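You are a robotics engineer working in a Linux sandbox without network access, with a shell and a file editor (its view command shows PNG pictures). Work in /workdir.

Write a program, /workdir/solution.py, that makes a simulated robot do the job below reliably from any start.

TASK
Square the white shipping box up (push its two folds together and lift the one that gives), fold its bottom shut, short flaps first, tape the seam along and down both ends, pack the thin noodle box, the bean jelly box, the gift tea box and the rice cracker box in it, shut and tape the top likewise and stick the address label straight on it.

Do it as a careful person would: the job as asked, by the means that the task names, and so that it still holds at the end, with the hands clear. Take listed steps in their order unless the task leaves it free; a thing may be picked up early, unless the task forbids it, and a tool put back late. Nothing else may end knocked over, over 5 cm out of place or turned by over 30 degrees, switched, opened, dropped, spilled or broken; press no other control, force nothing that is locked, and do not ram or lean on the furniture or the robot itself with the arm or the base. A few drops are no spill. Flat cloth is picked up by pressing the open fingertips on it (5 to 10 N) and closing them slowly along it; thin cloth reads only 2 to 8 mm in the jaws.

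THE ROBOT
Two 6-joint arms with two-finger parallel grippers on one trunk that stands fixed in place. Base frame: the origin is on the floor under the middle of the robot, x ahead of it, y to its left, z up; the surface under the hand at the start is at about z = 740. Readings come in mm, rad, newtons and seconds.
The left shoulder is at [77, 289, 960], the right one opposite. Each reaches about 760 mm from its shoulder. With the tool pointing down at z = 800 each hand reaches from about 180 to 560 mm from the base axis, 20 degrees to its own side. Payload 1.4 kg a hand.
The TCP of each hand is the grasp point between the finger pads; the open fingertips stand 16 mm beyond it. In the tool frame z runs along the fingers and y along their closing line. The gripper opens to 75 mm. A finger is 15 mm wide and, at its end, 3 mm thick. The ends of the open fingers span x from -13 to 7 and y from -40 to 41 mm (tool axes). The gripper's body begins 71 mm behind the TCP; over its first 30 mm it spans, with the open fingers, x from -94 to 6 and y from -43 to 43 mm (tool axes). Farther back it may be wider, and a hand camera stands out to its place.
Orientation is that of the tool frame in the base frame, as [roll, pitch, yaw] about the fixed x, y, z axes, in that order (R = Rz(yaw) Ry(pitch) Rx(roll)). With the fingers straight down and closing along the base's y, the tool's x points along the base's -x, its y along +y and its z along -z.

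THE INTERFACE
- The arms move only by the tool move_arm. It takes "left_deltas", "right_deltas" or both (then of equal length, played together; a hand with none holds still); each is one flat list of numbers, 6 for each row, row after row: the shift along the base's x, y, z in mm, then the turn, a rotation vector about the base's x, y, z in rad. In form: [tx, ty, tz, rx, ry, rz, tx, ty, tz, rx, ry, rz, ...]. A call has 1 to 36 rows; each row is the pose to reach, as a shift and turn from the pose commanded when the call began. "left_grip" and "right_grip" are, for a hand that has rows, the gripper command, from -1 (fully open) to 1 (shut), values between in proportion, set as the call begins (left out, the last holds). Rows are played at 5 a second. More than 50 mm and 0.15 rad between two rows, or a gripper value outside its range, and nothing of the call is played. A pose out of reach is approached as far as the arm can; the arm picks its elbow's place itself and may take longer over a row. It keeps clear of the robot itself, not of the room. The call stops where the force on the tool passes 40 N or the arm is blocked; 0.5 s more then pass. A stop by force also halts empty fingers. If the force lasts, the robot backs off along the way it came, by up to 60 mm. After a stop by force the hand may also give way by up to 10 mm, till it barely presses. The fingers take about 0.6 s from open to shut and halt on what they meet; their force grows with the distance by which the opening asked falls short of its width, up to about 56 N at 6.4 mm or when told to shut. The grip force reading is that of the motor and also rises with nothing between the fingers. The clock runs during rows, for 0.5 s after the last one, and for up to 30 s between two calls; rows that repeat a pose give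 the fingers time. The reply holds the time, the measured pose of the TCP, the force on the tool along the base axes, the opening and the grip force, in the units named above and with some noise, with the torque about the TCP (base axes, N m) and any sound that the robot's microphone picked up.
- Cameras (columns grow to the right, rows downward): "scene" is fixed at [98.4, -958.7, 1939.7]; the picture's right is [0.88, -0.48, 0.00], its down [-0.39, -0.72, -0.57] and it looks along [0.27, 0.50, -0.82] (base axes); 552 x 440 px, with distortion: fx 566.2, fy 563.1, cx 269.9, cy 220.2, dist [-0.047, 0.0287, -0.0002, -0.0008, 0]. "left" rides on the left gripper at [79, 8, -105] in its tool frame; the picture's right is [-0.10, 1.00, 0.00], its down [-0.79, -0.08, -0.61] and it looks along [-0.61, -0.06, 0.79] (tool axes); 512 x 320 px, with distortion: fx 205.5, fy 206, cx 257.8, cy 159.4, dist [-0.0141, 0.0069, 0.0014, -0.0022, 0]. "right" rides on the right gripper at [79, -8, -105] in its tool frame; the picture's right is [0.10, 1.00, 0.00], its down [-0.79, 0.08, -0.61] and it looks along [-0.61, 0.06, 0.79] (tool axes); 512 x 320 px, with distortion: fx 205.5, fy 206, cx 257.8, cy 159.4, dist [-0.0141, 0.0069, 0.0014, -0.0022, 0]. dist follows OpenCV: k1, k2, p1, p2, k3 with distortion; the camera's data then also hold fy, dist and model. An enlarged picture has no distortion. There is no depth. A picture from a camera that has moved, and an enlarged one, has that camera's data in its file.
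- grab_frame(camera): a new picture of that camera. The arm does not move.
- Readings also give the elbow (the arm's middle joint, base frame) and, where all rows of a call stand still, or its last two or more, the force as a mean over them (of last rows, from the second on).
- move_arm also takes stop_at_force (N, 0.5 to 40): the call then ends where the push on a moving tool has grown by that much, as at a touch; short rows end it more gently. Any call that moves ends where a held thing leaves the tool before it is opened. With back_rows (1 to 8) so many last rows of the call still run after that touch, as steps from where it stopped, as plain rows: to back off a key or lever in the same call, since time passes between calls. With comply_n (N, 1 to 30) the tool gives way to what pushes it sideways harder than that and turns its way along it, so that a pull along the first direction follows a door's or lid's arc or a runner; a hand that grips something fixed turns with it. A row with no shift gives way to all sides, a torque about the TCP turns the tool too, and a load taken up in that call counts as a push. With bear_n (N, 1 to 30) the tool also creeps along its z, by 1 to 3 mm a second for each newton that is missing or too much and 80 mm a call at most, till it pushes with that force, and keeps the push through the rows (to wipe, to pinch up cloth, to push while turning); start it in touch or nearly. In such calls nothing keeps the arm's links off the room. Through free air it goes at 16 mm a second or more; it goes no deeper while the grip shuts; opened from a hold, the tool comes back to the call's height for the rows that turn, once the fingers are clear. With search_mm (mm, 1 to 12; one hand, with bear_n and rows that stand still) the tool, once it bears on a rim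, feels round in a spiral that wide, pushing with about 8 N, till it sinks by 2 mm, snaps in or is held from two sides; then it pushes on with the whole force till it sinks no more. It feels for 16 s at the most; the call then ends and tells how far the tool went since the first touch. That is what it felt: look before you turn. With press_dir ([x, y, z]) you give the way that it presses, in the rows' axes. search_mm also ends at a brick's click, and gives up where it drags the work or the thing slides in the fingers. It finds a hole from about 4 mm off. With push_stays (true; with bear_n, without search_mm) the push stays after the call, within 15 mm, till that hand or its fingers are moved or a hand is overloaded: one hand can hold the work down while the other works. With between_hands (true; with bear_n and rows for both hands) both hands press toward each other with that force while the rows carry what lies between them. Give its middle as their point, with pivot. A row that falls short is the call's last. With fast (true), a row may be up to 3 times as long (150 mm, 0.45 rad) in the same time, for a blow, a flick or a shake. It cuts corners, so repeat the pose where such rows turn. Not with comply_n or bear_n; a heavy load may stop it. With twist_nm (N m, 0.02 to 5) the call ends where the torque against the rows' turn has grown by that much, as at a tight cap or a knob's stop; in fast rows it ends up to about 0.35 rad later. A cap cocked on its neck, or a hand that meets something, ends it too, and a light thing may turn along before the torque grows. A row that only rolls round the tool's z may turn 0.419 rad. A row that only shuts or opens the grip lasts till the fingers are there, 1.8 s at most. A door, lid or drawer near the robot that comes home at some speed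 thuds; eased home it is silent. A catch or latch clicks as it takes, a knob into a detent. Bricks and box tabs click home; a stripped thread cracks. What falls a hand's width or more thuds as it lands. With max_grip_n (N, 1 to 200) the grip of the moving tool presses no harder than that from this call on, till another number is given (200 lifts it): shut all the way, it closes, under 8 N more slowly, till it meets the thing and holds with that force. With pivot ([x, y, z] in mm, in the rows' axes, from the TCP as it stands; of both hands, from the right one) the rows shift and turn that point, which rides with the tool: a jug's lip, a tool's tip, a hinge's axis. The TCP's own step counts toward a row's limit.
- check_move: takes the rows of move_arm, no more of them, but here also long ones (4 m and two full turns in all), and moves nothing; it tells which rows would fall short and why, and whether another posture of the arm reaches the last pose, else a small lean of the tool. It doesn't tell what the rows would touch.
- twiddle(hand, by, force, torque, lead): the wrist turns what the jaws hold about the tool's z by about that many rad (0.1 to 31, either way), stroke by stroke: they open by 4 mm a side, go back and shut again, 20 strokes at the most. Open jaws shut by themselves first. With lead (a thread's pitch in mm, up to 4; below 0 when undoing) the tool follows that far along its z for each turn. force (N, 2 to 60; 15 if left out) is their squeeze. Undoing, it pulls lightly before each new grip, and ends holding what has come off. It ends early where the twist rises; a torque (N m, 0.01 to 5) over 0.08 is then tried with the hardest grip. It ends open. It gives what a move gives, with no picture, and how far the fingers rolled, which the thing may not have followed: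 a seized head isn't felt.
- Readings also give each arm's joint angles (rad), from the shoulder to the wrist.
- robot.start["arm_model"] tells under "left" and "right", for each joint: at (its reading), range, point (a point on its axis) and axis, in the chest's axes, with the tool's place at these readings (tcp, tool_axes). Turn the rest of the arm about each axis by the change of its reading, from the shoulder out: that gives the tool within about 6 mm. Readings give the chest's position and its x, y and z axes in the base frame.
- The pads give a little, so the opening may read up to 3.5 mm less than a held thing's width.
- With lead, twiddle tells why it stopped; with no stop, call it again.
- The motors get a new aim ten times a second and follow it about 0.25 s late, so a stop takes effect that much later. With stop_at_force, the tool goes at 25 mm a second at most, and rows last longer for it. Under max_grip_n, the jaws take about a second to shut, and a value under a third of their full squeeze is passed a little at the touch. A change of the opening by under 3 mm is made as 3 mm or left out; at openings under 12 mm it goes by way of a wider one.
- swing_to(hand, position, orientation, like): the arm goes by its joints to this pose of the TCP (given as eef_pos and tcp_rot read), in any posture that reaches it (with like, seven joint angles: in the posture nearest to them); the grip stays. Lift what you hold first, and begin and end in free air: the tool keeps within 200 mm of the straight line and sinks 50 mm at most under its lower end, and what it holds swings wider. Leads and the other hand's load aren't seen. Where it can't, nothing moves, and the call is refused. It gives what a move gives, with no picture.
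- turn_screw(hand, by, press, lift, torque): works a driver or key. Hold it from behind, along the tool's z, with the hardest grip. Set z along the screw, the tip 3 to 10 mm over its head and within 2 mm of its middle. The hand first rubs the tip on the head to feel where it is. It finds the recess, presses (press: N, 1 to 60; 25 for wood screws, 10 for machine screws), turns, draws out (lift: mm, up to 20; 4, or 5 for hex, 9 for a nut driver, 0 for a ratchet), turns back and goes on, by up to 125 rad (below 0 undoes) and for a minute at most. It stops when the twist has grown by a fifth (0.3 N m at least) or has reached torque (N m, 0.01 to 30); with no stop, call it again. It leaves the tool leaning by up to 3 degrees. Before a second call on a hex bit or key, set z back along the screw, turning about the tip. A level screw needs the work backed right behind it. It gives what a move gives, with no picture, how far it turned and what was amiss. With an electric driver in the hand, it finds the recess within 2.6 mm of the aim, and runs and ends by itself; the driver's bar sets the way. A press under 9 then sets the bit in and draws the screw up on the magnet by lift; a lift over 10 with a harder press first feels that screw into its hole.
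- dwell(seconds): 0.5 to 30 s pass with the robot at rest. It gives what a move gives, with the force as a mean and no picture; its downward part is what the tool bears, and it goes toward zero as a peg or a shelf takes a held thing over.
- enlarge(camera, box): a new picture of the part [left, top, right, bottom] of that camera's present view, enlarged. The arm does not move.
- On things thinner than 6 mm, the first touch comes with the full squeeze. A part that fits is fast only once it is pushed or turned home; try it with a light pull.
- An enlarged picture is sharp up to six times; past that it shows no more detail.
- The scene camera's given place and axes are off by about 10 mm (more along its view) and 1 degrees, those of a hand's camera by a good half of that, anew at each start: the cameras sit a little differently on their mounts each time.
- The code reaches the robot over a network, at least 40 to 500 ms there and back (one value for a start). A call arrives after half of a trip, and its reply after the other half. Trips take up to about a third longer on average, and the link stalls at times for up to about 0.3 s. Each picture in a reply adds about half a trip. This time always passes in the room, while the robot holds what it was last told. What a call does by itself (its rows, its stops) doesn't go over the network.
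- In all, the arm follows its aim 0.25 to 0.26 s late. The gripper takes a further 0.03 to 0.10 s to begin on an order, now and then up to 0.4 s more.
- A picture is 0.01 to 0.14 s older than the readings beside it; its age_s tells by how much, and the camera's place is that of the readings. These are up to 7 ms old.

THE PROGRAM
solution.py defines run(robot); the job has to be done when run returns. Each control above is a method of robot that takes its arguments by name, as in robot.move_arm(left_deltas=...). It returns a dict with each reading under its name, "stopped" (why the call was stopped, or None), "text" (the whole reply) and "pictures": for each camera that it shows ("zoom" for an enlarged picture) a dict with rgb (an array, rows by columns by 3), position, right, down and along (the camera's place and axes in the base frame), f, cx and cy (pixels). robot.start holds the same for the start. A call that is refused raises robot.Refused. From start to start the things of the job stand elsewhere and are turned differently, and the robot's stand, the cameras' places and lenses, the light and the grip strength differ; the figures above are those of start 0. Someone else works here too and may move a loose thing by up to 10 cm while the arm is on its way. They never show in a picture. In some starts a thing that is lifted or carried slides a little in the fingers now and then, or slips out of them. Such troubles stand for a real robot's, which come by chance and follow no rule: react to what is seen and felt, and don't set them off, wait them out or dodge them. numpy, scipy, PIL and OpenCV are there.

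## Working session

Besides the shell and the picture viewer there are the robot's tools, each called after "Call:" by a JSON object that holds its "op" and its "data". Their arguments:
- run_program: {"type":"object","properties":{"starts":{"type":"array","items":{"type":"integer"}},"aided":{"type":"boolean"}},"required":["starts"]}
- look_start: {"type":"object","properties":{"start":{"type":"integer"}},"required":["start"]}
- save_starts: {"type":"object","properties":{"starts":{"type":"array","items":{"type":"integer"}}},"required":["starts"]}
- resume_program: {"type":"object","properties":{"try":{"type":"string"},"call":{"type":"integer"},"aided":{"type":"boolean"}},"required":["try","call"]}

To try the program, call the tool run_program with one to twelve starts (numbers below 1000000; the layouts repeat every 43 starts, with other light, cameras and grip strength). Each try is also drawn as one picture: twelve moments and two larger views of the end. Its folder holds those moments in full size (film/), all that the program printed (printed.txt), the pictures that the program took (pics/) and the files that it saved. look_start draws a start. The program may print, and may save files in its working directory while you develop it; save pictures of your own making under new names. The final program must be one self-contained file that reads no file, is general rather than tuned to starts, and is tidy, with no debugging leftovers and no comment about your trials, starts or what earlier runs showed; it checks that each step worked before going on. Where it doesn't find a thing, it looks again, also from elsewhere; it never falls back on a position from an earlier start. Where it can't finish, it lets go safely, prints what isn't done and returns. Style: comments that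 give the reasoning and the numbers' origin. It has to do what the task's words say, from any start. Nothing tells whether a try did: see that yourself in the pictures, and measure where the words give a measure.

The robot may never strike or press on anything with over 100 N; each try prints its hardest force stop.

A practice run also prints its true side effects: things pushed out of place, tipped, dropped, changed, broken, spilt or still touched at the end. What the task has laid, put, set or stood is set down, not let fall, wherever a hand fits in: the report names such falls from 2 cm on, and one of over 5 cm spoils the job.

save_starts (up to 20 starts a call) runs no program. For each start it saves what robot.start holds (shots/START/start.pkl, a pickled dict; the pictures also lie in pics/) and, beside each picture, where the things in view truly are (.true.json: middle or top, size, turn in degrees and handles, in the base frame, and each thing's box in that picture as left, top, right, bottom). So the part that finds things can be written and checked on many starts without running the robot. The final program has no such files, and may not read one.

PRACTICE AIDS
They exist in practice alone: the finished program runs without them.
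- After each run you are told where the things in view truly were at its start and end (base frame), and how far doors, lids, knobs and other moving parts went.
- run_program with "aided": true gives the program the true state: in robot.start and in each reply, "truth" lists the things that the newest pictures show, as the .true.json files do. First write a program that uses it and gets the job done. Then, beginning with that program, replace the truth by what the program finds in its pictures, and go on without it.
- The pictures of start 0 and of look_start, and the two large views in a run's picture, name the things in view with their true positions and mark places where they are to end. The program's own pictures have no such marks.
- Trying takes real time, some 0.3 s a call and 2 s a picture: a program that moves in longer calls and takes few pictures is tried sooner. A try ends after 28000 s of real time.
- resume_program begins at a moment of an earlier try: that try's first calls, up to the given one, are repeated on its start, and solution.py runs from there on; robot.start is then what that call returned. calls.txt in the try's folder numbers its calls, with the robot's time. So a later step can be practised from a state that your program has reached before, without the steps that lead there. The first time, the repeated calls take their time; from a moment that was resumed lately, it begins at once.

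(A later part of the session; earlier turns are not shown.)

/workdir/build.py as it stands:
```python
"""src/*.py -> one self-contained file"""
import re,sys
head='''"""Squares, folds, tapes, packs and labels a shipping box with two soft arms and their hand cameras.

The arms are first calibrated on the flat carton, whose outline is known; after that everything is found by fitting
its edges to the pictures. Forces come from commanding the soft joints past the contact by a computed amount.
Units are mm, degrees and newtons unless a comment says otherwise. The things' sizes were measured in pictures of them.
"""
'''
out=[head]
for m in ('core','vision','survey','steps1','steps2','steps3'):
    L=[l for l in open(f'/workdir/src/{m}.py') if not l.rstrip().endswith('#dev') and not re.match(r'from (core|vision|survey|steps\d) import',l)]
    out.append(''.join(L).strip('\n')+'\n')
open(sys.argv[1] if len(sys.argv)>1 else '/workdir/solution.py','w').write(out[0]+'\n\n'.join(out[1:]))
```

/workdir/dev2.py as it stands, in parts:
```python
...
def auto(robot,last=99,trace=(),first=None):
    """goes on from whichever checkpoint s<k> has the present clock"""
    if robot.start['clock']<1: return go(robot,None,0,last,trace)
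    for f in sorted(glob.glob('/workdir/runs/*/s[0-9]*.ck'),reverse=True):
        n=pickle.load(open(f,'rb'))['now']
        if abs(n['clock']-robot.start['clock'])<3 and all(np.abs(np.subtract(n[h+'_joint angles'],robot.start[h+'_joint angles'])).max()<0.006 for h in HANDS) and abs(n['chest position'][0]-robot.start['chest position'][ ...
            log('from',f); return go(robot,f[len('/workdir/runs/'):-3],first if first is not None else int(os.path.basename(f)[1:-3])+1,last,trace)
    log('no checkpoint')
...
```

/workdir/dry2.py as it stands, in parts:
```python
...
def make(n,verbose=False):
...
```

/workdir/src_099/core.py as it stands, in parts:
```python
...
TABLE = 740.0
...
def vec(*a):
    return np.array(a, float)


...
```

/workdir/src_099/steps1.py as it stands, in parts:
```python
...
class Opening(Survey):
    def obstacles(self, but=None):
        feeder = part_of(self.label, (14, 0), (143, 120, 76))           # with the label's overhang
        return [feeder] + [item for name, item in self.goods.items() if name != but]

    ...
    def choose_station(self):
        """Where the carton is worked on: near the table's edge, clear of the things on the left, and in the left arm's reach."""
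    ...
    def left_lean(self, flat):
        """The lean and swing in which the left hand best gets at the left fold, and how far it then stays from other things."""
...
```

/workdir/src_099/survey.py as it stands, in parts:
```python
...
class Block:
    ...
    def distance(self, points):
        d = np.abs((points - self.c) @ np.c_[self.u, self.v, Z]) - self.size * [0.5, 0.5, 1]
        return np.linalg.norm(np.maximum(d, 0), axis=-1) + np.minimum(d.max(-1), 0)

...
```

```bash
cd /workdir; sed -n 18,209p src/survey.py
```

```text
class Block:
    """Something box-shaped on the table. u is its long axis, v = z x u."""

    def __init__(self, pose, size, floor=0.0):
        self.pose, self.c, self.yaw, self.size = vec(*pose[:3]), vec(pose[0], pose[1], TABLE + floor), pose[2], vec(*size)
        self.u, self.v = turn(Z, self.yaw).T[:2]

    def at(self, along, across=0.0, up=0.0):
        """A point measured from the middle of the top."""
        return self.c + along * self.u + across * self.v + (self.size[2] + up) * Z

    def distance(self, points):
        d = np.abs((points - self.c) @ np.c_[self.u, self.v, Z]) - self.size * [0.5, 0.5, 1]
        return np.linalg.norm(np.maximum(d, 0), axis=-1) + np.minimum(d.max(-1), 0)

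    def is_like(self, other):
        """Whether two looks can have shown the same thing unmoved: the two hands' ideas of a place differ by up to 15 mm."""
        return np.linalg.norm(self.c - other.c) < 20 and abs(self.yaw - other.yaw) < 6 and (self.size == other.size).all()

    def outline(self):
        s = np.linspace(-0.5, 0.5, 11)
        rim = np.array([(a, b) for a in s for b in s if max(abs(a), abs(b)) == 0.5]) * self.size[:2]
        return self.c + rim @ np.array([self.u, self.v])


def part_of(pose, offset, size):
    """The block that lies at `offset` in the frame of a thing with this pose."""
    return Block(np.r_[pose[:2] + turn(Z, pose[2])[:2, :2] @ offset, pose[2]], size)


def flat_block(pose):
    return part_of(pose, (85, 0), (416, 274, 14))


class Survey(Robot):
    def __init__(self, robot):
        super().__init__(robot)
        self.box = None
        self.held = {}                  # for a hand that carries something: its name, and how to put it back
        self.slant = None               # while the left hand holds the label: the angle of the fingers to it
        self.lost = None                # what has slipped out of a hand or gone from its place, and is still to be found
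        self.strayed = set()            # what has slipped out or been missed at any time, and so may lie anywhere and on its side

    def look(self, *hands):
        views = []
        for h in hands or HANDS:
            picture = self.call('grab_frame', camera=h)['pictures'][h]
            views.append(View(picture, h, self.arm, {k: self.joints(k) for k in HANDS}, {k: self.gap(k) for k in HANDS}))
        return views

    def rest(self, *hands):
        hands = hands or HANDS
        self.swing(**{h: np.radians(WATCH[h]) for h in hands}, hold=1, grip={h: 1 for h in hands})
        for h in hands:
            self.make_sure(h)

    def tour(self):
        views = []
        for h in HANDS:
            for posture in TOUR[h]:
                self.swing(**{h: np.radians(posture)}, hold=2)
                views += self.look(h)
            self.rest(h)
        return views

    def survey(self):
        """Calibrates the arms on the flat carton and finds everything on the table."""
        self.rest()
        for _ in range(3):                      # again if the carton was moved meanwhile
            views = self.look()
            wide = lambda view: [pose for yaw in range(-135, 225, 90)
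                                 for pose in search(FLAT, [view], grid((420, -180), 260, 14), range(yaw, yaw + 90, 6), slack=9)]
            first = max((best_match(FLAT, [view], wide(view), **UNCALIBRATED) for view in views), key=lambda m: m.score)
            views += self.tour()
            pose, agreed = calibrate(self.arm, views, first.pose[:3])
            if all(sum(view.hand == h for view in agreed) >= 8 for h in HANDS):
                break
        else:
            raise Trouble('the flat carton is not to be seen')
        self.take_stock(pose, views)

    def take_stock(self, flat, views):
        self.flat = flat
        self.edge = table_edge(views, flat)
        self.free_to = flat_block(flat).outline()[:, 0].max()           # beyond this x, the instruction card may stand
        self.gun = self.home = self.find_gun(views)
        self.label = self.find_label(views)
        self.goods = {name: self.find_item(name, views) for name in GOODS}

    def find(self, what, finder, views, good=0.5):
        """The match that finder(views) gives; where it is not sure, the hands look from elsewhere."""
        for more in (self.look, self.look_aside, None):
            match = finder(views)
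            self.note('   find', what, match and (match.pose[:4], match.hits, int(match.seen), round(match.score)))  #dev
            if shows(match, 20, good):
                return match
            if more:
                self.rest()
                views = more()
        raise Trouble(f'{what} is not to be seen')

    def look_aside(self):
        views = self.look()
        for h in HANDS:
            for posture in ASIDE[h]:
                self.swing(**{h: np.radians(posture)}, hold=2)
                views += self.look(h)
            self.rest(h)
        return views

    def find_flat(self, views):
        return self.find('the flat carton', lambda views: around(FLAT, views, self.flat, 0.75), views, 0.65).pose[:3]

    def match_gun(self, views):
        yaws, left = (range(0, 360, 8), self.station[1] + 150) if 'gun' in self.strayed else (range(-60, 91, 8), -330)
        views = [view for view in views if view.hand == 'right']        # the left hand sees it only from afar and behind the carton
        return locate(GUN, views, 40, yaws, reach=125, allowed=lambda p: p[1] < left)

    def find_gun(self, views):
        return self.find('the tape gun', self.match_gun, views).pose[:3]

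    def see_gun(self):
        """Looks at the gun from over it. The left hand may be holding the flaps, so a search has to wait till it has let go."""
        views = self.look('right')
        match = nearby(GUN, views, self.gun, 0.55) or self.match_gun(views)
        self.note('   find the tape gun', match and (match.pose[:4], match.hits, int(match.seen), round(match.score)))  #dev
        if not shows(match, 20, 0.5):
            self.lost = 'gun'
            raise Trouble('the tape gun is not where it was')
        self.gun = match.pose[:3]

    def gun_has_moved(self):
        """A last look from just over the gun. It shows only a part of it, so another pose has to fit plainly better to count."""
        views = self.look('right')
        known, best = Match(GUN, views, self.gun), around(GUN, views, self.gun, 0.6)
        self.note('   last look', known.pose[:3] - self.gun, known.hits, int(known.seen), best.pose[:3] - self.gun, round(best.score - known.score))  #dev
        if best.share < 0.5 or best.score < known.score + 5 or np.abs(wrap(best.pose[:3] - self.gun)).max() < 12:
            return False
        self.gun = best.pose[:3]
        return True

    def find_label(self, views, near=None):
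        anywhere = lambda views: locate(LABEL, views, 75, range(-60, 61, 8), RED, 70, lambda p: p[0] > 380 and -250 < p[1] < 330)
        return self.find('the label', lambda views: (near is not None and nearby(LABEL, views, near, 0.55)) or anywhere(views), views).pose[:3]

    def match_item(self, name, views, near=None):
        sides = {False, name in self.strayed}
        outside = lambda p: p[0] > self.edge and p[1] > -330 and (not self.box or self.box.distance(vec(p[0], p[1], TABLE)) > 0)
        matches = [nearby(Item(name, side, near.c[2] - TABLE), views, near.pose, 0.55) for side in sides] if near else []
        if not any(matches):
            shapes = [Item(name, side) for side in sides]
            matches = [locate(shape, views, shape.size[2] / 2, range(0, 180, 12), allowed=outside) for shape in shapes]
        return max(filter(None, matches), key=lambda match: match.score, default=None)

    def find_item(self, name, views):
        match = self.find('the ' + name, lambda views: self.match_item(name, views), views)
        return Block(match.pose, match.shape.size)

    def follow(self, name, views):
        """Notes where these views show the item. Returns whether they show it plainly."""
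        match = self.match_item(name, views, self.goods[name])
        self.note('   follow', name, match and (match.pose[:3], match.shape.size, match.hits, int(match.seen), round(match.score)))  #dev
        plain = shows(match, 20, 0.5)
        if plain or name in self.strayed and shows(match, 12, 0.35):    # half hidden, it is still a better guess than the old place
            self.goods[name] = Block(match.pose, match.shape.size, match.shape.floor)
        return plain

    def check_goods(self, views):
        """Follows the goods that have moved; for the others, what a nearer look told is kept. Returns whether any has."""
        before = dict(self.goods)
        for name, item in before.items():
            self.follow(name, views)
            if self.goods[name].is_like(item):
                self.goods[name] = item
        moved = [(name, item.pose, self.goods[name].pose) for name, item in before.items() if self.goods[name] is not item]  #dev
        if moved: self.note('   MOVED', moved)  #dev
        return self.goods != before

    def find_box(self, *states):
        """Finds the carton, and returns which of these states it is in."""
        def finder(views):
            near = [nearby(state, views, self.box.pose, 0.42, state.shears) for state in states]
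            if not any(near) or max(match.score for match in near if match) < 35:
                near = [around(state, views, self.box.pose, 0.42, state.shears, 170 if len(views) < 3 else 320) for state in states]
            return max(filter(None, near), key=lambda match: match.score)

        self.note('box', truth=True)  #dev
        match = self.find('the carton', finder, self.look(), 0.3)            # half-folded flaps hide many of its edges
        self.box, self.shear = Block(match.pose, match.shape.size), match.pose[3]
        return match.shape
```

View /workdir/runs/100_start36/film.png

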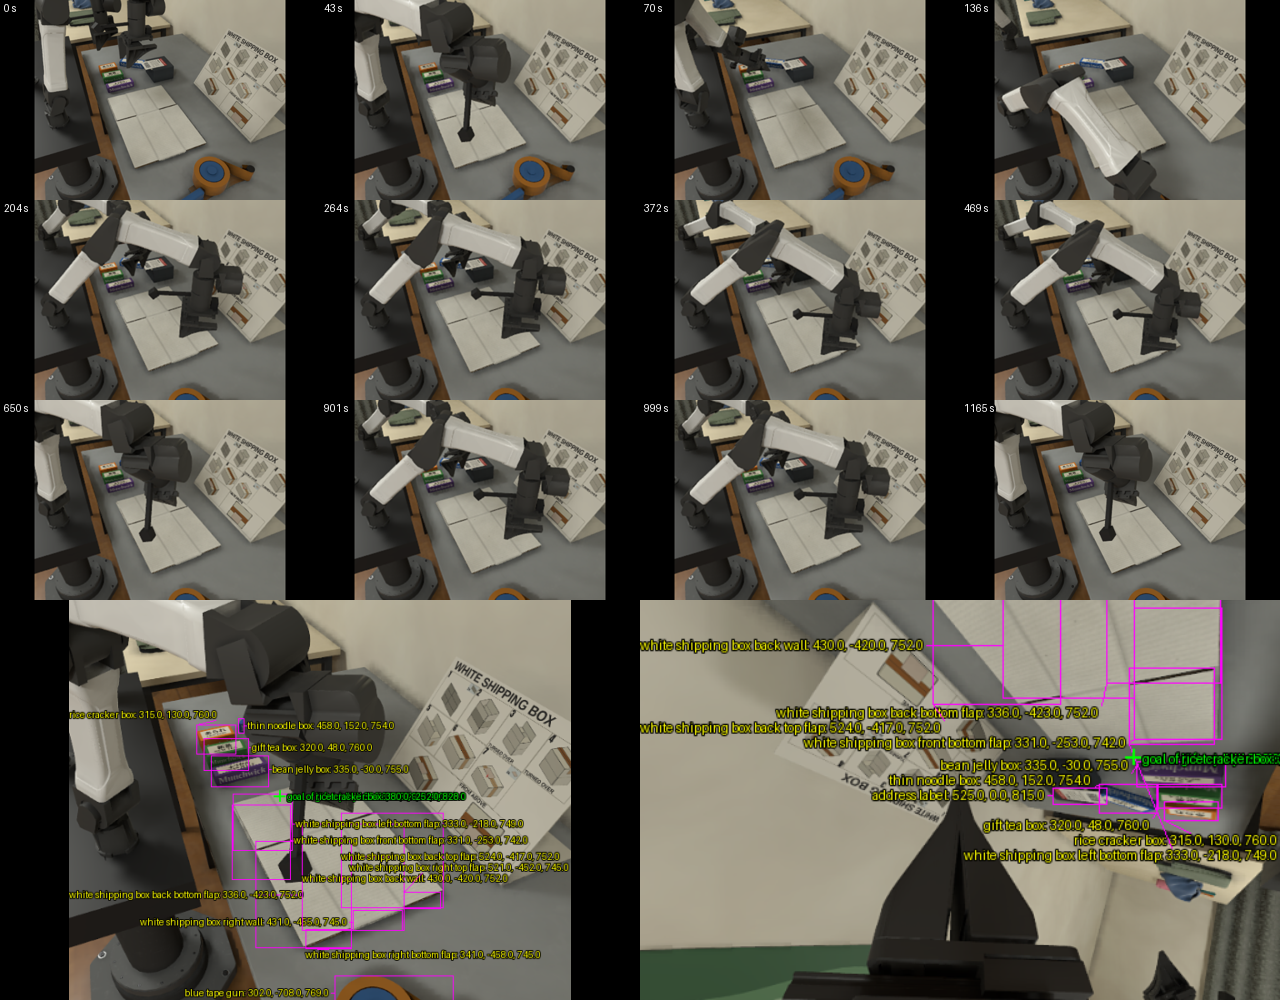

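```bash
cd /workdir; cat d.sh; cat dry2.py; ls shots | tr '\n' ' '
```

```text
#!/bin/bash
cd /workdir; export OMP_NUM_THREADS=1 OPENBLAS_NUM_THREADS=1; timeout 570 python3 dry2.py $(seq 0 15) > /tmp/m1.txt 2>&1 &
timeout 570 python3 dry2.py $(seq 16 30) > /tmp/m2.txt 2>&1; wait; cat /tmp/m1.txt /tmp/m2.txt | cut -c1-${W:-420}
"""dry run with perfectly following arms on the truth of the saved starts; finders return what was expected"""
import warnings; warnings.simplefilter('ignore')
import sys,os,traceback,json,glob; sys.path.insert(0,'/workdir'); os.chdir('/tmp')
from dev2 import *
import dev2
dev2._log[0]=sys.stdout
def things(n):
    T={}
    for f in glob.glob(f'/workdir/shots/{n}/pics/*.true.json'):
        for t in json.load(open(f))['things']: T[t['name'].replace('white shipping ','')]=t
    return T
GUNS={0:(460,-657,2),4:(537,-591,20),7:(519,-696,27),9:(531,-660,-3),11:(445,-567,-1),14:(526,-670,1)}
EDGES={0:252,4:291,7:270,9:258,11:153,14:300}
class R0:
    Refused=KeyError
    def __init__(s,n): s.start=pickle.load(open(f'/workdir/shots/{n}/start.pkl','rb'))
def make(n,verbose=False):
    b=dev(Job)(R0(n)); seen={}; b.tight=seen; b.time=0; T=things(n); C=type(b)
    if 'box' in T: b.flat=vec(*T['box']['centre'][:2],T['box']['yaw'])
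    else:
        k=[k for k in ('box back wall','box left wall','box right wall') if k in T][0]; t=T[k]; u=unit(cross(Z,vec(*t['axis'])*[1,1,0])); u*=-np.sign(u[1])
        b.flat=vec(*(vec(*t['centre'])-{'box back wall':170,'box left wall':-35,'box right wall':205}[k]*u)[:2],heading(u))
    b.goods={k:Block((*T[k]['centre'][:2],T[k]['yaw']),GOODS[k][0]) for k in GOODS}; t=T['address label']; b.label=vec(*t['centre'][:2],t['yaw']+90)
    low=min(x.outline()[:,0].min() for x in b.obstacles()+[flat_block(b.flat)])
    b.edge=EDGES.get(n,min(low-25,300)); b.gun=vec(*GUNS.get(n,(*(flat_block(b.flat).at(0)[:2]*[0,1]+[b.edge+240,-360]),10)))
    for f in sorted(glob.glob('/workdir/runs/08[01]*/s0.ck'))+['/tmp/s26.ck']:
        if (int(f.split('_start')[1].split('/')[0])%43 if '_start' in f else 26)==n:
            d=pickle.load(open(f,'rb')); b.flat,b.edge,b.gun,b.label,b.goods=(d[k] for k in ('flat','edge','gun','label','goods'))
    if os.environ.get('TURN'): B=flat_block(b.flat); b.flat=part_of(B.pose+[0,0,float(os.environ['TURN'])],(-85,0),(0,0,0)).pose
    b.home=b.gun; b.free_to=flat_block(b.flat).outline()[:,0].max()
    def play(s,tracks,grip=None,**o):
        s.time+=max(len(t) for t in tracks.values())/5+0.9
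        st=[f for f in traceback.extract_stack() if 'steps' in f.filename or 'survey' in f.filename]; w=f'{st[-1].name}:{st[-1].lineno}'; names=[f.name for f in st]
        for h,t in tracks.items():
            s.aim[h],s.push[h]=t[-1]; q=np.zeros(7); q[Arm.JOINTS]=t[-1][0]; s.now[h+'_joint angles']=q
            if grip and h in grip: s.now[h+'_finger_gap']=max(37.5*(1-grip[h]),0 if not o else 21 if 'take_gun' in names else s.goods[s.current].size[1] if 'take' in names else 3)
            r=s.arm[h].range; Q=np.array([x[0] for x in t]); room=np.minimum(Q-r[:,0],r[:,1]-Q).min(0)
            def rec(k,d): seen[f'{w} {h[0]} {k}']=min(seen.get(f'{w} {h[0]} {k}',99),round(float(d),2 if k[0]=='j' else None))
            if names[-1]=='rest' and len(st)>1: w=f'{st[-2].name}:{st[-2].lineno}r'
            if room.min()<0.02: rec('j%d'%(room.argmin()+1),room.min())
            if not s.collide: continue
            O={k.split()[1]:v for k,v in s.goods.items() if not(k==s.current and {'take','put','hand_on','put_in','draw_near','bring'}&set(names))}
            if 'take_label' not in names: O['feeder']=s.obstacles()[0]
            if not any('gun' in k for k in names) and not s.arm['right'].load[0]: O.update({f'gun{i}':x for i,x in enumerate(gun_blocks(s.gun))})
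            if s.box and (sys._getframe(1).f_code.co_name=='swing' or {'hand_on','draw_near','take','take_gun','lay_gun'}&set(names)) and not(names[-1]=='rest' and {'turn_by','tumble'}&set(names)): O['box']=s.box
            for q in Q[::2]:
                parts=s.arm[h].parts(q,s.gap(h)); B=np.vstack(parts[:7])
                for k,o_ in O.items():
                    d=(o_.distance(B[:,:3])-B[:,3]).min()
                    if d<3: rec(k,d)
                P=np.vstack(parts[2:7]); d=(P[:,2]-P[:,3]).min()-TABLE
                if d<6: rec('table',d)
                d=(np.maximum.reduce([B[:,0]-170,B[:,2]-890,np.abs(B[:,1])-440])-B[:,3]).min()
                if d<3: rec('plate',d)
        if s.collide:
            for k in list(range(0,max(len(t) for t in tracks.values()),2))+[999]:
                P={h:s.arm[h].parts(tracks[h][min(k,len(tracks[h])-1)][0] if h in tracks else s.aim[h],s.gap(h)) for h in HANDS}
                far=lambda A,B:(np.linalg.norm(A[:,None,:3]-B[:,:3],axis=2)-A[:,3:]-B[:,3]).min()
                d=far(np.vstack(P['left'])[::3],np.vstack(P['right'])[::3])
                if d<0: rec('arm',d)
                d=min(far(np.vstack(P[a][5:]),np.vstack(P[b][3:4]+P[b][5:])) for a,b in (HANDS,HANDS[::-1]))
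                if d<60: rec('ARM',d)
    C.play=play; C.look=lambda s,*a:[]; C.save=lambda *a:None; b.current=None; b.collide=True
    C.note=lambda s,*a,**k:verbose and print('  ',*a)
    C.see_gun=lambda s:None; C.find_label=lambda s,v,near=None:near; C.find_item=lambda s,n,v,near:s.goods[n]; C.check_goods=lambda *a:None; C.follow=lambda *a:True; C.gun_has_moved=lambda *a:False
    C.find_flat=lambda s,*a:s.flat; C.find=lambda s,*a:s.box; C.follow_box=lambda *a:1
    import steps3,types
    steps3.search=lambda *a:0; steps3.best_match=lambda *a,**k:types.SimpleNamespace(pose=np.r_[b.box.at(50,42)[:2],b.box.yaw],hits=30,seen=30)
    t0=C.tumble
    def tu(s,*a): t0(s,*a); s.state={TUBE:STANDING,BOTTOM_UP:LYING,LYING:OPEN}[s.state]
    C.tumble=tu; b.state=TUBE; b.strips=0
    def tp(s): s.strips+=1; return [(0,0,0,0),(1,1,0,0),(0,0,1,1),(1,1,1,1)][(s.strips-1)%4]
    C.taped=tp; C.lid_is_flat=lambda *a:True
    def fb(s,*states):
        if s.state not in states: s.state=states[0]
        state=s.state; s.box=Block(s.box.pose,state.size); s.shear=0
        if state is TUBE and not hasattr(s,'again'): s.shear=15; s.again=1
        if state is STANDING and not hasattr(s,'once'): s.box=Block(s.box.pose+[65,0,3],state.size); s.once=1
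        return state
    C.find_box=fb
    d0,n0=C.drag,C.next_move
    def drag(s,g,**w):
        d0(s,g,**w); sh={h:(x[4][0]-x[3][0])[:2] for h,x in w.items()}; s.plan+=str(len(w))
        if len(w)==2:
            p0={h:(x[3][0]+TIP*x[3][1][:,2])[:2] for h,x in w.items()}; p={h:p0[h]+sh[h] for h in w}; yaw=s.flat[2]+wrap(heading(p['right']-p['left'])-heading(p0['right']-p0['left']))
            s.flat=np.r_[(p['right']+p['left'])/2-85*turn(Z,yaw)[:2,0],yaw]
        elif 'right' in w: s.flat=s.flat+[*sh['right'],0]
        else: i=s.goods[s.current]; s.goods[s.current]=Block(i.pose+[*sh['left'],0],i.size)
    def nm(s): r=n0(s); s.current=r[1]; s.plan+=r[0].__name__[0]+r[1].split()[1][0]+' '; return r
    b.plan=''; C.drag,C.next_move=drag,nm; b.rest(); b.time=0
    return b
def go(b,which=None):
    for k,(name,step) in enumerate(b.steps()):
        if k and (which is None or k in which):
            try: step()
            except Trouble as e: return f'{name}: {e} '+' '.join(f'{f.name}:{f.lineno}' for f in traceback.extract_tb(e.__traceback__) if 'steps' in f.filename)
    return 'ok'
if __name__=='__main__':
    for n in [int(a) for a in sys.argv[1:] if a!='v'] or range(20):
        b=make(n,'v' in sys.argv); t=time.time(); r=go(b,os.environ.get('UPTO') and range(int(os.environ['UPTO'])+1))
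        print(n,r,round(b.time),b.station,getattr(b,'parking',''),b.plan,'; '.join(f'{k} {v}' for k,v in b.tight.items()),f'({time.time()-t:.0f}s)',flush=True)
0 1 10 11 12 13 14 15 16 17 18 19 2 20 21 22 23 24 25 26 27 28 29 3 30 4 5 6 7 8 9 
```

Call:
{"op": "save_starts", "data": {"starts": [31,32,33,34,35,36,37,38,39,40,41,42]}}

```text
shots/31: start.pkl, pics/000_scene.true.json, pics/000_right.true.json, pics/000_left.true.json
shots/32: start.pkl, pics/000_scene.true.json, pics/000_right.true.json, pics/000_left.true.json
shots/33: start.pkl, pics/000_scene.true.json, pics/000_right.true.json, pics/000_left.true.json
shots/34: start.pkl, pics/000_scene.true.json, pics/000_right.true.json, pics/000_left.true.json
shots/35: start.pkl, pics/000_scene.true.json, pics/000_right.true.json, pics/000_left.true.json
shots/36: start.pkl, pics/000_scene.true.json, pics/000_right.true.json, pics/000_left.true.json
shots/37: start.pkl, pics/000_scene.true.json, pics/000_right.true.json, pics/000_left.true.json
shots/38: start.pkl, pics/000_scene.true.json, pics/000_right.true.json, pics/000_left.true.json
shots/39: start.pkl, pics/000_scene.true.json, pics/000_right.true.json, pics/000_left.true.json
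shots/40: start.pkl, pics/000_scene.true.json, pics/000_right.true.json, pics/000_left.true.json
shots/41: start.pkl, pics/000_scene.true.json, pics/000_right.true.json, pics/000_left.true.json
shots/42: start.pkl, pics/000_scene.true.json, pics/000_right.true.json, pics/000_left.true.json
```

```bash
cd /workdir; cat > solution.py <<'EOF'
import sys; sys.path.insert(0,'/workdir')
from dev2 import *
def run(robot): auto(robot,1)
EOF
cp -r src src_100 2>/dev/null; python3 build.py /workdir/final_100.py; for n in 32 36 40; do UPTO=2 python3 dry2.py $n v | cut -c1-250 | awk 'NR<14 || /^[0-9]/'; done
```

```text
   shift gun [ 439.1 -735.1   10. ] [ 225.9 -733.9   -6. ] [ 0.7  0.  -0.7] -0.7313537016191703 0
   gun lies [ 225.9 -733.9   -6. ]
   flat [ 384.8 -292.1  -77.3] [ 400. -285.  -90.]
   two 1 175 [ 400. -370.  -90.]
   flat [ 400. -285.  -90.] [ 400. -285.  -90.]
   two 1 175 [ 400. -370.  -90.]
   shift gun [ 468. -660.   10.] [ 252.6 -739.1   -3. ] [ 0.3  0.  -1. ] -0.9659258262890682 0
   gun lies [ 252.6 -739.1   -3. ]
   flat [ 390. -215.  -90.] [ 400. -285.  -90.]
   two 1 175 [ 400. -370.  -90.]
   flat [ 400. -285.  -90.] [ 400. -285.  -90.]
   crease 744.092355703489 0 -0.15511578985785945
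   span 415.8028991964933 18.512743229977275
   over
36 ok 89 [ 400. -285.  -90.] [ 252.6 -739.1   -3. ] 2  (1s)
   shift gun [ 527.4 -748.5   10. ] [ 309.3 -743.9    3. ] [ 0.7  0.  -0.7] 0.7313537016191703 -6
   gun lies [ 309.3 -743.9    3. ]
   flat [ 540. -304.  -84.] [ 402.4 -285.   -90. ]
   flat [ 515.  -348.4  -84. ] [ 402.4 -285.   -90. ]
   flat [ 490.  -379.5  -84. ] [ 402.4 -285.   -90. ]
   flat [ 465.  -404.5  -84. ] [ 402.4 -285.   -90. ]
   flat [ 443.5 -429.5  -84. ] [ 402.4 -285.   -90. ]
   flat [ 428.5 -454.5  -84. ] [ 402.4 -285.   -90. ]
   flat [ 418.  -479.5  -84. ] [ 402.4 -285.   -90. ]
   flat [ 410.7 -504.5  -84. ] [ 402.4 -285.   -90. ]
   flat [ 405.5 -529.5  -84. ] [ 402.4 -285.   -90. ]
   flat [ 401.9 -554.5  -84. ] [ 402.4 -285.   -90. ]
40 squaring the box: no hand gets at the flat carton square:393 lay_out:318 drag_flat:303 147 [ 402.4 -285.   -90. ] [ 309.3 -743.9    3. ] 111111111  (11s)Traceback (most recent call last):
  File "/workdir/dry2.py", line 100, in <module>
    b=make(n,'v' in sys.argv); t=time.time(); r=go(b,os.environ.get('UPTO') and range(int(os.environ['UPTO'])+1))
                                                ~~^^^^^^^^^^^^^^^^^^^^^^^^^^^^^^^^^^^^^^^^^^^^^^^^^^^^^^^^^^^^^^^
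  File "/workdir/dry2.py", line 95, in go
    try: step()
         ~~~~^^
  File "/workdir/src/steps1.py", line 393, in square
    self.lay_out()
    ~~~~~~~~~~~~^^
  File "/workdir/src/steps1.py", line 318, in lay_out
    self.drag_flat()
    ~~~~~~~~~~~~~~^^
  File "/workdir/src/steps1.py", line 300, in drag_flat
    return self.drag(-1, **ways)
           ~~~~~~~~~^^^^^^^^^^^^
  File "/workdir/dry2.py", line 83, in drag
    d0(s,g,**w); sh={h:(x[4][0]-x[3][0])[:2] for h,x in w.items()}; s.plan+=str(len(w))
    ~~^^^^^^^^^
  File "/workdir/src/steps1.py", line 256, in drag
    self.move(**{h: way[1:] for h, way in ways.items()}, speed=70)
    ~~~~~~~~~^^^^^^^^^^^^^^^^^^^^^^^^^^^^^^^^^^^^^^^^^^^^^^^^^^^^^
  File "/workdir/dev2.py", line 36, in move
    Base.move(s,*a,**k)
    ~~~~~~~~~^^^^^^^^^^
  File "/workdir/src/core.py", line 356, in move
    n = max(1, int(np.ceil(time * 5 - 0.05)))               # five rows a second
               ~~~^^^^^^^^^^^^^^^^^^^^^^^^^^
ValueError: cannot convert float NaN to integer
```

Call:
{"op": "run_program", "data": {"starts": [32,36,40], "aided": true}}

```text
start 32: the program ran to its end; ended at 163 s after 73 calls; force stops 0; side effects: none; picture: runs/102_start32/film.png
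truly, at the start (base frame, mm): thin noodle box middle [593.0, 88.0, 754.0], turned 178.0 degrees; white shipping box inside top [340.0, -302.0, 828.0], turned -77.0 degrees; bean jelly box middle [354.0, -91.0, 755.0], turned -7.0 degrees; gift tea box middle [356.0, 0.0, 760.0], turned 4.0 degrees; rice cracker box middle [417.0, 161.0, 760.0], turned -101.0 degrees; address label middle [552.0, -61.0, 815.0], turned -128.0 degrees; white shipping box left bottom flap middle [288.0, -278.0, 749.0], turned to 0.0 degrees (shut 90.0, open 0.0); white shipping box left wall middle [376.0, -258.0, 749.0], turned to 2.0 degrees (shut 90.0, open 0.0); white shipping box front bottom flap middle [292.0, -313.0, 742.0], turned to 0.0 degrees (shut 90.0, open 0.0); white shipping box left top flap middle [464.0, -238.0, 749.0], turned to 0.0 degrees (shut 90.0, open 0.0); white shipping box front top flap middle [475.0, -272.0, 742.0], turned to 0.0 degrees (shut 90.0, open 0.0); white shipping box back bottom flap middle [330.0, -479.0, 752.0], turned to 0.0 degrees (shut 90.0, open 0.0); white shipping box back wall middle [422.0, -458.0, 752.0], turned to 178.0 degrees (shut 90.0, open 0.0); white shipping box right bottom flap middle [342.0, -512.0, 745.0], turned to -0.0 degrees (shut 90.0, open 0.0); white shipping box back top flap middle [513.0, -437.0, 752.0], turned to 0.0 degrees (shut 90.0, open 0.0); white shipping box right top flap middle [517.0, -472.0, 745.0], turned to -0.0 degrees (shut 90.0, open 0.0)
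truly, at the end (base frame, mm): thin noodle box middle [593.0, 88.0, 754.0], turned 178.0 degrees; white shipping box inside top [340.0, -302.0, 828.0], turned -77.0 degrees; bean jelly box middle [354.0, -91.0, 755.0], turned -7.0 degrees; gift tea box middle [356.0, 0.0, 760.0], turned 4.0 degrees; rice cracker box middle [417.0, 161.0, 760.0], turned -101.0 degrees; address label middle [552.0, -61.0, 815.0], turned -128.0 degrees; white shipping box right bottom flap middle [342.0, -512.0, 745.0], turned to -0.0 degrees (shut 90.0, open 0.0); white shipping box back bottom flap middle [330.0, -479.0, 752.0], turned to 0.0 degrees (shut 90.0, open 0.0); white shipping box right wall middle [429.0, -493.0, 745.0], turned to 2.0 degrees (shut 90.0, open 0.0); white shipping box back wall middle [422.0, -458.0, 752.0], turned to 178.0 degrees (shut 90.0, open 0.0); blue tape gun middle [250.0, -739.0, 769.0], turned -5.0 degrees; white shipping box right top flap middle [517.0, -472.0, 745.0], turned to -0.0 degrees (shut 90.0, open 0.0); white shipping box back top flap middle [513.0, -437.0, 752.0], turned to 0.0 degrees (shut 90.0, open 0.0); white shipping box front bottom flap middle [292.0, -313.0, 742.0], turned to 0.0 degrees (shut 90.0, open 0.0); white shipping box left bottom flap middle [288.0, -278.0, 749.0], turned to 0.0 degrees (shut 90.0, open 0.0); box leaflet middle [707.0, -527.0, 873.0], turned -86.0 degrees
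truly, parts that move: white shipping box left bottom flap turns from 90 (shut) to 0 (open) degrees: 0 at the start, 0 to 0 on the way, 0 at the end; white shipping box left wall turns from 90 (shut) to 0 (open) degrees: 2 at the start, 2 to 2 on the way, 2 at the end; white shipping box front bottom flap turns from 90 (shut) to 0 (open) degrees: 0 at the start, 0 to 0 on the way, 0 at the end; white shipping box left top flap turns from 90 (shut) to 0 (open) degrees: 0 at the start, 0 to 0 on the way, 0 at the end; white shipping box front top flap turns from 90 (shut) to 0 (open) degrees: 0 at the start, 0 to 0 on the way, 0 at the end; white shipping box back bottom flap turns from 90 (shut) to 0 (open) degrees: 0 at the start, 0 to 0 on the way, 0 at the end; white shipping box back wall turns from 90 (shut) to 0 (open) degrees: 178 at the start, 178 to 178 on the way, 178 at the end; white shipping box right bottom flap turns from 90 (shut) to 0 (open) degrees: -0 at the start, -0 to -0 on the way, -0 at the end

start 36: the program ran to its end; ended at 133 s after 75 calls; force stops 0; side effects: none; picture: runs/102_start36/film.png
truly, at the start (base frame, mm): white shipping box middle [390.0, -215.0, 742.0], turned -90.0 degrees; thin noodle box middle [458.0, 152.0, 754.0], turned -36.0 degrees; white shipping box inside top [345.0, -215.0, 828.0], turned -90.0 degrees; bean jelly box middle [335.0, -30.0, 755.0], turned 2.0 degrees; gift tea box middle [320.0, 48.0, 760.0], turned -2.0 degrees; rice cracker box middle [315.0, 130.0, 760.0], turned 1.0 degrees; address label middle [525.0, 0.0, 815.0], turned -90.0 degrees; white shipping box left bottom flap middle [300.0, -180.0, 749.0], turned to 0.0 degrees (shut 90.0, open 0.0); white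 shipping box front bottom flap middle [296.0, -215.0, 742.0], turned to 0.0 degrees (shut 90.0, open 0.0); white shipping box left wall middle [390.0, -180.0, 749.0], turned to 2.0 degrees (shut 90.0, open 0.0); white shipping box back bottom flap middle [296.0, -385.0, 752.0], turned to 0.0 degrees (shut 90.0, open 0.0); white shipping box back wall middle [390.0, -385.0, 752.0], turned to 178.0 degrees (shut 90.0, open 0.0); white shipping box left top flap middle [480.0, -180.0, 749.0], turned to 0.0 degrees (shut 90.0, open 0.0); white shipping box front top flap middle [484.0, -215.0, 742.0], turned to 0.0 degrees (shut 90.0, open 0.0); white shipping box right bottom flap middle [300.0, -420.0, 745.0], turned to -0.0 degrees (shut 90.0, open 0.0); white shipping box right wall middle [390.0, -420.0, 745.0], turned to 2.0 degrees (shut 90.0, open 0.0)
truly, at the end (base frame, mm): white shipping box middle [390.0, -215.0, 742.0], turned -90.0 degrees; thin noodle box middle [458.0, 152.0, 754.0], turned -36.0 degrees; white shipping box inside top [345.0, -215.0, 828.0], turned -90.0 degrees; bean jelly box middle [335.0, -30.0, 755.0], turned 2.0 degrees; gift tea box middle [320.0, 48.0, 760.0], turned -2.0 degrees; rice cracker box middle [315.0, 130.0, 760.0], turned 1.0 degrees; address label middle [525.0, 0.0, 815.0], turned -90.0 degrees; blue tape gun middle [342.0, -683.0, 769.0], turned 7.0 degrees; white shipping box right wall middle [390.0, -420.0, 745.0], turned to 2.0 degrees (shut 90.0, open 0.0); white shipping box right bottom flap middle [300.0, -420.0, 745.0], turned to -0.0 degrees (shut 90.0, open 0.0); white shipping box back wall middle [390.0, -385.0, 752.0], turned to 178.0 degrees (shut 90.0, open 0.0); white shipping box back bottom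 flap middle [296.0, -385.0, 752.0], turned to 0.0 degrees (shut 90.0, open 0.0); white shipping box right top flap middle [480.0, -420.0, 745.0], turned to -0.0 degrees (shut 90.0, open 0.0); white shipping box back top flap middle [484.0, -385.0, 752.0], turned to 0.0 degrees (shut 90.0, open 0.0); white shipping box front bottom flap middle [296.0, -215.0, 742.0], turned to 0.0 degrees (shut 90.0, open 0.0)
truly, parts that move: white shipping box left bottom flap turns from 90 (shut) to 0 (open) degrees: 0 at the start, 0 to 0 on the way, 0 at the end; white shipping box front bottom flap turns from 90 (shut) to 0 (open) degrees: 0 at the start, 0 to 0 on the way, 0 at the end; white shipping box left wall turns from 90 (shut) to 0 (open) degrees: 2 at the start, 2 to 2 on the way, 2 at the end; white shipping box back bottom flap turns from 90 (shut) to 0 (open) degrees: 0 at the start, 0 to 0 on the way, 0 at the end; white shipping box back wall turns from 90 (shut) to 0 (open) degrees: 178 at the start, 178 to 178 on the way, 178 at the end; white shipping box left top flap turns from 90 (shut) to 0 (open) degrees: 0 at the start, 0 to 0 on the way, 0 at the end; white shipping box front top flap turns from 90 (shut) to 0 (open) degrees: 0 at the start, 0 to 0 on the way, 0 at the end; white shipping box right bottom flap turns from 90 (shut) to 0 (open) degrees: -0 at the start, -0 to -0 on the way, -0 at the end

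start 40: the program ran to its end; ended at 142 s after 73 calls; force stops 0; side effects: none; picture: runs/102_start40/film.png
truly, at the start (base frame, mm): white shipping box middle [540.0, -304.0, 742.0], turned -84.0 degrees; thin noodle box middle [523.0, 163.0, 754.0], turned 98.0 degrees; white shipping box inside top [496.0, -308.0, 828.0], turned -84.0 degrees; bean jelly box middle [380.0, 151.0, 755.0], turned -169.0 degrees; gift tea box middle [468.0, -101.0, 760.0], turned 68.0 degrees; rice cracker box middle [386.0, 28.0, 760.0], turned -86.0 degrees; address label middle [617.0, 6.0, 815.0], turned -85.0 degrees; white shipping box left bottom flap middle [447.0, -278.0, 749.0], turned to 0.0 degrees (shut 90.0, open 0.0); white shipping box front bottom flap middle [447.0, -314.0, 742.0], turned to 0.0 degrees (shut 90.0, open 0.0); white shipping box left wall middle [536.0, -269.0, 749.0], turned to 2.0 degrees (shut 90.0, open 0.0); white shipping box back bottom flap middle [465.0, -483.0, 752.0], turned to 0.0 degrees (shut 90.0, open 0.0); white shipping box left top flap middle [626.0, -259.0, 749.0], turned to 0.0 degrees (shut 90.0, open 0.0); white shipping box front top flap middle [633.0, -294.0, 742.0], turned to 0.0 degrees (shut 90.0, open 0.0); white shipping box right bottom flap middle [473.0, -517.0, 745.0], turned to -0.0 degrees (shut 90.0, open 0.0); white shipping box back wall middle [558.0, -473.0, 752.0], turned to 178.0 degrees (shut 90.0, open 0.0)
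truly, at the end (base frame, mm): thin noodle box middle [523.0, 163.0, 754.0], turned 98.0 degrees; white shipping box inside top [496.0, -308.0, 828.0], turned -84.0 degrees; bean jelly box middle [380.0, 151.0, 755.0], turned -169.0 degrees; gift tea box middle [468.0, -101.0, 760.0], turned 68.0 degrees; rice cracker box middle [386.0, 28.0, 760.0], turned -86.0 degrees; address label middle [617.0, 6.0, 815.0], turned -85.0 degrees; blue tape gun middle [324.0, -733.0, 769.0], turned 7.0 degrees; white shipping box back bottom flap middle [465.0, -483.0, 752.0], turned to 0.0 degrees (shut 90.0, open 0.0); white shipping box right bottom flap middle [473.0, -517.0, 745.0], turned to -0.0 degrees (shut 90.0, open 0.0); white shipping box back wall middle [558.0, -473.0, 752.0], turned to 178.0 degrees (shut 90.0, open 0.0); white shipping box front bottom flap middle [447.0, -314.0, 742.0], turned to 0.0 degrees (shut 90.0, open 0.0); white shipping box left bottom flap middle [447.0, -278.0, 749.0], turned to 0.0 degrees (shut 90.0, open 0.0); white shipping box back top flap middle [652.0, -462.0, 752.0], turned to 0.0 degrees (shut 90.0, open 0.0)
truly, parts that move: white shipping box left bottom flap turns from 90 (shut) to 0 (open) degrees: 0 at the start, 0 to 0 on the way, 0 at the end; white shipping box front bottom flap turns from 90 (shut) to 0 (open) degrees: 0 at the start, 0 to 0 on the way, 0 at the end; white shipping box left wall turns from 90 (shut) to 0 (open) degrees: 2 at the start, 2 to 2 on the way, 2 at the end; white shipping box back bottom flap turns from 90 (shut) to 0 (open) degrees: 0 at the start, 0 to 0 on the way, 0 at the end; white shipping box left top flap turns from 90 (shut) to 0 (open) degrees: 0 at the start, 0 to 0 on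 the way, 0 at the end; white shipping box front top flap turns from 90 (shut) to 0 (open) degrees: 0 at the start, 0 to 0 on the way, 0 at the end; white shipping box right bottom flap turns from 90 (shut) to 0 (open) degrees: -0 at the start, -0 to -0 on the way, -0 at the end; white shipping box back wall turns from 90 (shut) to 0 (open) degrees: 178 at the start, 178 to 178 on the way, 178 at the end
```

```bash
cd /workdir; sed -i "s#sorted(glob.glob('/workdir/runs/08\[01\]\*/s0.ck'))#sorted(glob.glob('/workdir/runs/08[01]*/s0.ck')+glob.glob('/workdir/runs/102*/s0.ck'))#" dry2.py; for s in 32 36 40; do grep -a "find the\|shift gun" runs/102_start$s/log.txt | cut -c1-150| head -8; done; cat > t_st.py <<'EOF'
import sys; sys.path.insert(0,'/workdir')
from dry2 import *
for n in map(int,sys.argv[1:]):
    b=make(n); b.choose_station(); print(n,'edge',b.edge,'station',b.station,'flat',b.flat,'base',b.arm['left'].base,b.arm['right'].base)
    nearest=np.clip(b.edge+115,400,450)
    for x in (nearest-20,nearest,nearest+20,nearest+40):
        row=[]
        for y in range(-325,-224,10):
            s=vec(x,y,-90); th=b.obstacles()
            how,sp=b.left_lean(s)
            row.append(f"{y}:{np.linalg.norm(s[:2]-b.arm['left'].base[:2]):.0f} t{min(k.distance(vec(x,y,TABLE)) for k in th)-152:.0f} l{sp:.0f}{how}".replace(', ',','))
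        print('  ',x,' | '.join(row))
EOF
python3 t_st.py 32 36 40; cat top.py | head -30
```

```text
[53 111s]    find the tape gun (array([ 377.8, -663. ,   16.5,    0. ]), 126, 200, 64)
[53 111s]    find the label (array([536.6, -67. , -39.3,   0. ]), 109, 171, 57)
[53 111s]    find the thin noodle box (array([579.3,  82.5,  -2.6,   0. ]), 155, 216, 84)
[53 111s]    find the bean jelly box (array([337.6, -92.5, 171.8,   0. ]), 144, 200, 74)
[53 111s]    find the gift tea box (array([340.4,  -3.7,   2.6,   0. ]), 156, 160, 104)
[53 111s]    find the rice cracker box (array([403.7, 158.8,  77.9,   0. ]), 85, 115, 50)
[53 111s] shift gun [ 377.8 -663.    16.5] [ 225.9 -733.9   -6. ] [ 0.  0. -1.] -1.0 0
[55 135s]    find the tape gun (array([ 383.6, -663. ,   15.6,    0. ]), 38, 41, 26)
[53 89s]    find the tape gun (array([ 393. , -659.6,    8.6,    0. ]), 124, 204, 60)
[53 89s]    find the label (array([519.7, -17.8,  -2.3,   0. ]), 74, 176, 20)
[56 106s]    find the label (array([512.6, -22.9,  -3.4,   0. ]), 83, 88, 56)
[56 106s]    find the thin noodle box (array([463.3, 133.6, 142.1,   0. ]), 111, 170, 60)
[56 106s]    find the bean jelly box (array([327.6, -43.5,   0.3,   0. ]), 167, 200, 98)
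[56 106s]    find the gift tea box (array([316.5,  35.1, 176. ,   0. ]), 143, 180, 88)
[56 106s]    find the rice cracker box (array([315.6, 118.3,  -1.3,   0. ]), 109, 164, 58)
[56 106s] shift gun [ 393.  -659.6    8.6] [ 312.4 -690.1    6. ] [ 0.  0. -1.] -1.0 0
[53 98s]    find the tape gun (array([ 511.5, -693. ,   11.1,    0. ]), 149, 217, 82)
[53 98s]    find the label (array([625.6,   6.8,   5.8,   0. ]), 84, 152, 38)
[53 98s]    find the thin noodle box (array([532.3, 165.9,  98.3,   0. ]), 172, 191, 114)
[53 98s]    find the bean jelly box (array([389.5, 151.9,  11.7,   0. ]), 126, 131, 80)
[53 98s]    find the gift tea box (array([ 477.2, -101.3,   68.7,    0. ]), 130, 163, 81)
[53 98s]    find the rice cracker box (array([395. ,  28.5,  94.1,   0. ]), 153, 156, 106)
[53 98s] shift gun [ 511.5 -693.    11.1] [ 332.2 -730.2    6. ] [ 0.7  0.  -0.7] -0.73 0
[55 120s]    find the tape gun (array([ 511.2, -692.9,   10. ,    0. ]), 31, 36, 20)
32 edge 192.0 station [ 400. -285.  -90.] flat [ 363.2 -294.3  -78.1] base [ 60.  300.1 919.1] [  60.  -299.9  919.1]
   380.0 -325:702 t52 l13(30,0) | -315:693 t42 l6(32,25) | -305:685 t32 l3(32,25) | -295:676 t22 l-2(22,0) | -285:667 t13 l-4(30,-20) | -275:658 t3 l-8(32,25) | -265:649 t-7 l-12(32,25) | -255:641 t-17 l-15(22,0) | -245:632 t-27 l-16(22,0) | -235:623 t-37 l-20(38,0) | -225:615 t-47 l-15(38,0)
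   400.0 -325:712 t51 l7(32,45) | -315:703 t41 l5(32,45) | -305:694 t31 l3(32,45) | -295:685 t21 l-0(32,45) | -285:677 t11 l-6(32,45) | -275:668 t1 l-6(32,45) | -265:659 t-9 l-9(32,25) | -255:651 t-19 l-12(32,45) | -245:642 t-29 l-15(46,25) | -235:634 t-39 l-12(32,25) | -225:626 t-49 l-10(38,25)
   420.0 -325:721 t53 l8(32,45) | -315:713 t43 l4(32,45) | -305:704 t33 l-3(38,45) | -295:696 t23 l-8(32,45) | -285:687 t13 l-9(32,45) | -275:678 t3 l-3(38,45) | -265:670 t-7 l-6(32,45) | -255:662 t-17 l-6(32,45) | -245:653 t-27 l-6(32,45) | -235:645 t-37 l-3(32,45) | -225:637 t-46 l0(32,45)
   440.0 -325:732 t49 l-4(32,45) | -315:723 t41 l-9(38,45) | -305:715 t33 l-15(32,45) | -295:706 t26 l-14(38,45) | -285:698 t16 l-11(38,45) | -275:689 t7 l-9(32,45) | -265:681 t-3 l-9(32,45) | -255:673 t-12 l-7(38,45) | -245:664 t-22 l-1(38,45) | -235:656 t-31 l3(38,45) | -225:648 t-41 l3(38,45)
36 edge 204.0 station [ 400. -235.  -90.] flat [ 373.9 -228.8  -92.2] base [ 59.9 299.9 919. ] [  59.9 -300.1  919. ]
   380.0 -325:702 t104 l18(30,0) | -315:693 t94 l18(30,0) | -305:684 t85 l18(32,45) | -295:676 t75 l13(32,45) | -285:667 t66 l12(32,45) | -275:658 t56 l12(32,45) | -265:649 t47 l4(32,45) | -255:641 t38 l3(32,45) | -245:632 t28 l2(32,45) | -235:623 t19 l-3(38,25) | -225:615 t10 l-6(32,45)
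   400.0 -325:711 t99 l20(32,45) | -315:703 t89 l14(32,45) | -305:694 t79 l9(32,45) | -295:685 t70 l2(32,45) | -285:677 t60 l1(38,45) | -275:668 t50 l1(38,45) | -265:659 t41 l2(38,45) | -255:651 t31 l-1(38,45) | -245:642 t22 l-2(38,45) | -235:634 t12 l-2(32,45) | -225:625 t3 l-2(32,45)
   420.0 -325:721 t96 l7(38,45) | -315:713 t86 l4(38,0) | -305:704 t76 l-3(30,0) | -295:695 t66 l-4(30,0) | -285:687 t56 l-6(22,0) | -275:678 t46 l-10(32,45) | -265:670 t36 l-10(32,45) | -255:662 t26 l-9(32,45) | -245:653 t17 l-9(32,45) | -235:645 t7 l-9(32,45) | -225:637 t-3 l-9(32,45)
   440.0 -325:731 t94 l-5(32,45) | -315:723 t84 l-3(38,0) | -305:714 t74 l-4(38,0) | -295:706 t64 l-6(30,0) | -285:698 t54 l-12(22,0) | -275:689 t44 l-13(22,0) | -265:681 t34 l-12(22,0) | -255:673 t24 l-14(22,0) | -245:664 t14 l-20(22,0) | -235:656 t4 l-22(32,45) | -225:648 t-6 l-22(32,45)
40 edge 318.0 station [ 433. -265.  -90.] flat [ 549.  -303.3  -83.8] base [ 60.  300.2 919.2] [  60.  -299.8  919.2]
   413.0 -325:718 t30 l8(38,45) | -315:709 t20 l11(38,45) | -305:701 t11 l6(38,45) | -295:692 t2 l9(38,45) | -285:683 t-8 l11(38,45) | -275:675 t-17 l12(32,45) | -265:666 t-26 l12(32,45) | -255:658 t-36 l12(32,45) | -245:650 t-45 l12(32,25) | -235:641 t-54 l12(32,25) | -225:633 t-63 l9(32,25)
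   433.0 -325:728 t23 l0(32,45) | -315:719 t13 l0(32,45) | -305:711 t4 l-5(38,45) | -295:702 t-5 l-4(32,45) | -285:694 t-15 l-7(38,45) | -275:686 t-24 l-3(38,45) | -265:677 t-33 l0(38,45) | -255:669 t-43 l4(38,45) | -245:661 t-52 l5(32,45) | -235:652 t-61 l8(32,45) | -225:644 t-71 l7(32,45)
   453.0 -325:738 t18 l-7(32,25) | -315:730 t8 l-10(32,45) | -305:722 t-1 l-13(38,45) | -295:713 t-11 l-15(32,45) | -285:705 t-21 l-20(38,45) | -275:697 t-31 l-19(32,45) | -265:688 t-40 l-18(38,45) | -255:680 t-50 l-15(38,45) | -245:672 t-59 l-11(38,45) | -235:664 t-69 l-7(38,45) | -225:656 t-78 l-4(38,45)
   473.0 -325:749 t16 l-7(32,25) | -315:741 t6 l-11(32,25) | -305:733 t-4 l-14(32,25) | -295:724 t-14 l-16(32,25) | -285:716 t-24 l-22(32,25) | -275:708 t-34 l-22(30,0) | -265:700 t-44 l-25(32,45) | -255:692 t-54 l-25(30,-20) | -245:684 t-64 l-24(30,-20) | -235:676 t-74 l-24(30,-20) | -225:668 t-84 l-20(30,-20)
import pickle,cv2,numpy as np,sys
def topview(pic,z=740,x=(100,900),y=(-900,500),s=3.3):
    xs=np.arange(x[1],x[0],-s); ys=np.arange(y[1],y[0],-s)
    Yy,Xx=np.meshgrid(ys,xs); P=np.dstack([Xx,Yy,Xx*0+z])-np.array(pic['position'])
    d=P@np.array(pic['along']); a=P@np.array(pic['right'])/d; b=P@np.array(pic['down'])/d
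    k=pic.get('dist')
    if k is not None: r=a*a+b*b; f=1+k[0]*r+k[1]*r*r; a,b=a*f,b*f
    return cv2.remap(np.ascontiguousarray(pic['rgb'][...,::-1]),(pic['cx']+pic['f']*a).astype('f'),(pic['cy']+pic.get('fy',pic['f'])*b).astype('f'),cv2.INTER_LINEAR)
if __name__=='__main__':
    ims=[]
    for n in range(20):
        S=pickle.load(open(f'shots/{n}/start.pkl','rb')); im=topview(S['pictures']['scene'],s=3.5)
        for (x,y) in ((380,-200),(380,0),(380,-400)): cv2.drawMarker(im,(int((500-y)/3.5),int((900-x)/3.5)),(0,0,255),0,8)
        cv2.putText(im,str(n),(3,16),0,0.6,(0,255,255),2); ims.append(im)
    cv2.imwrite('v/a.png',np.vstack([np.hstack(ims[i:i+4]) for i in range(0,20,4)]))
```

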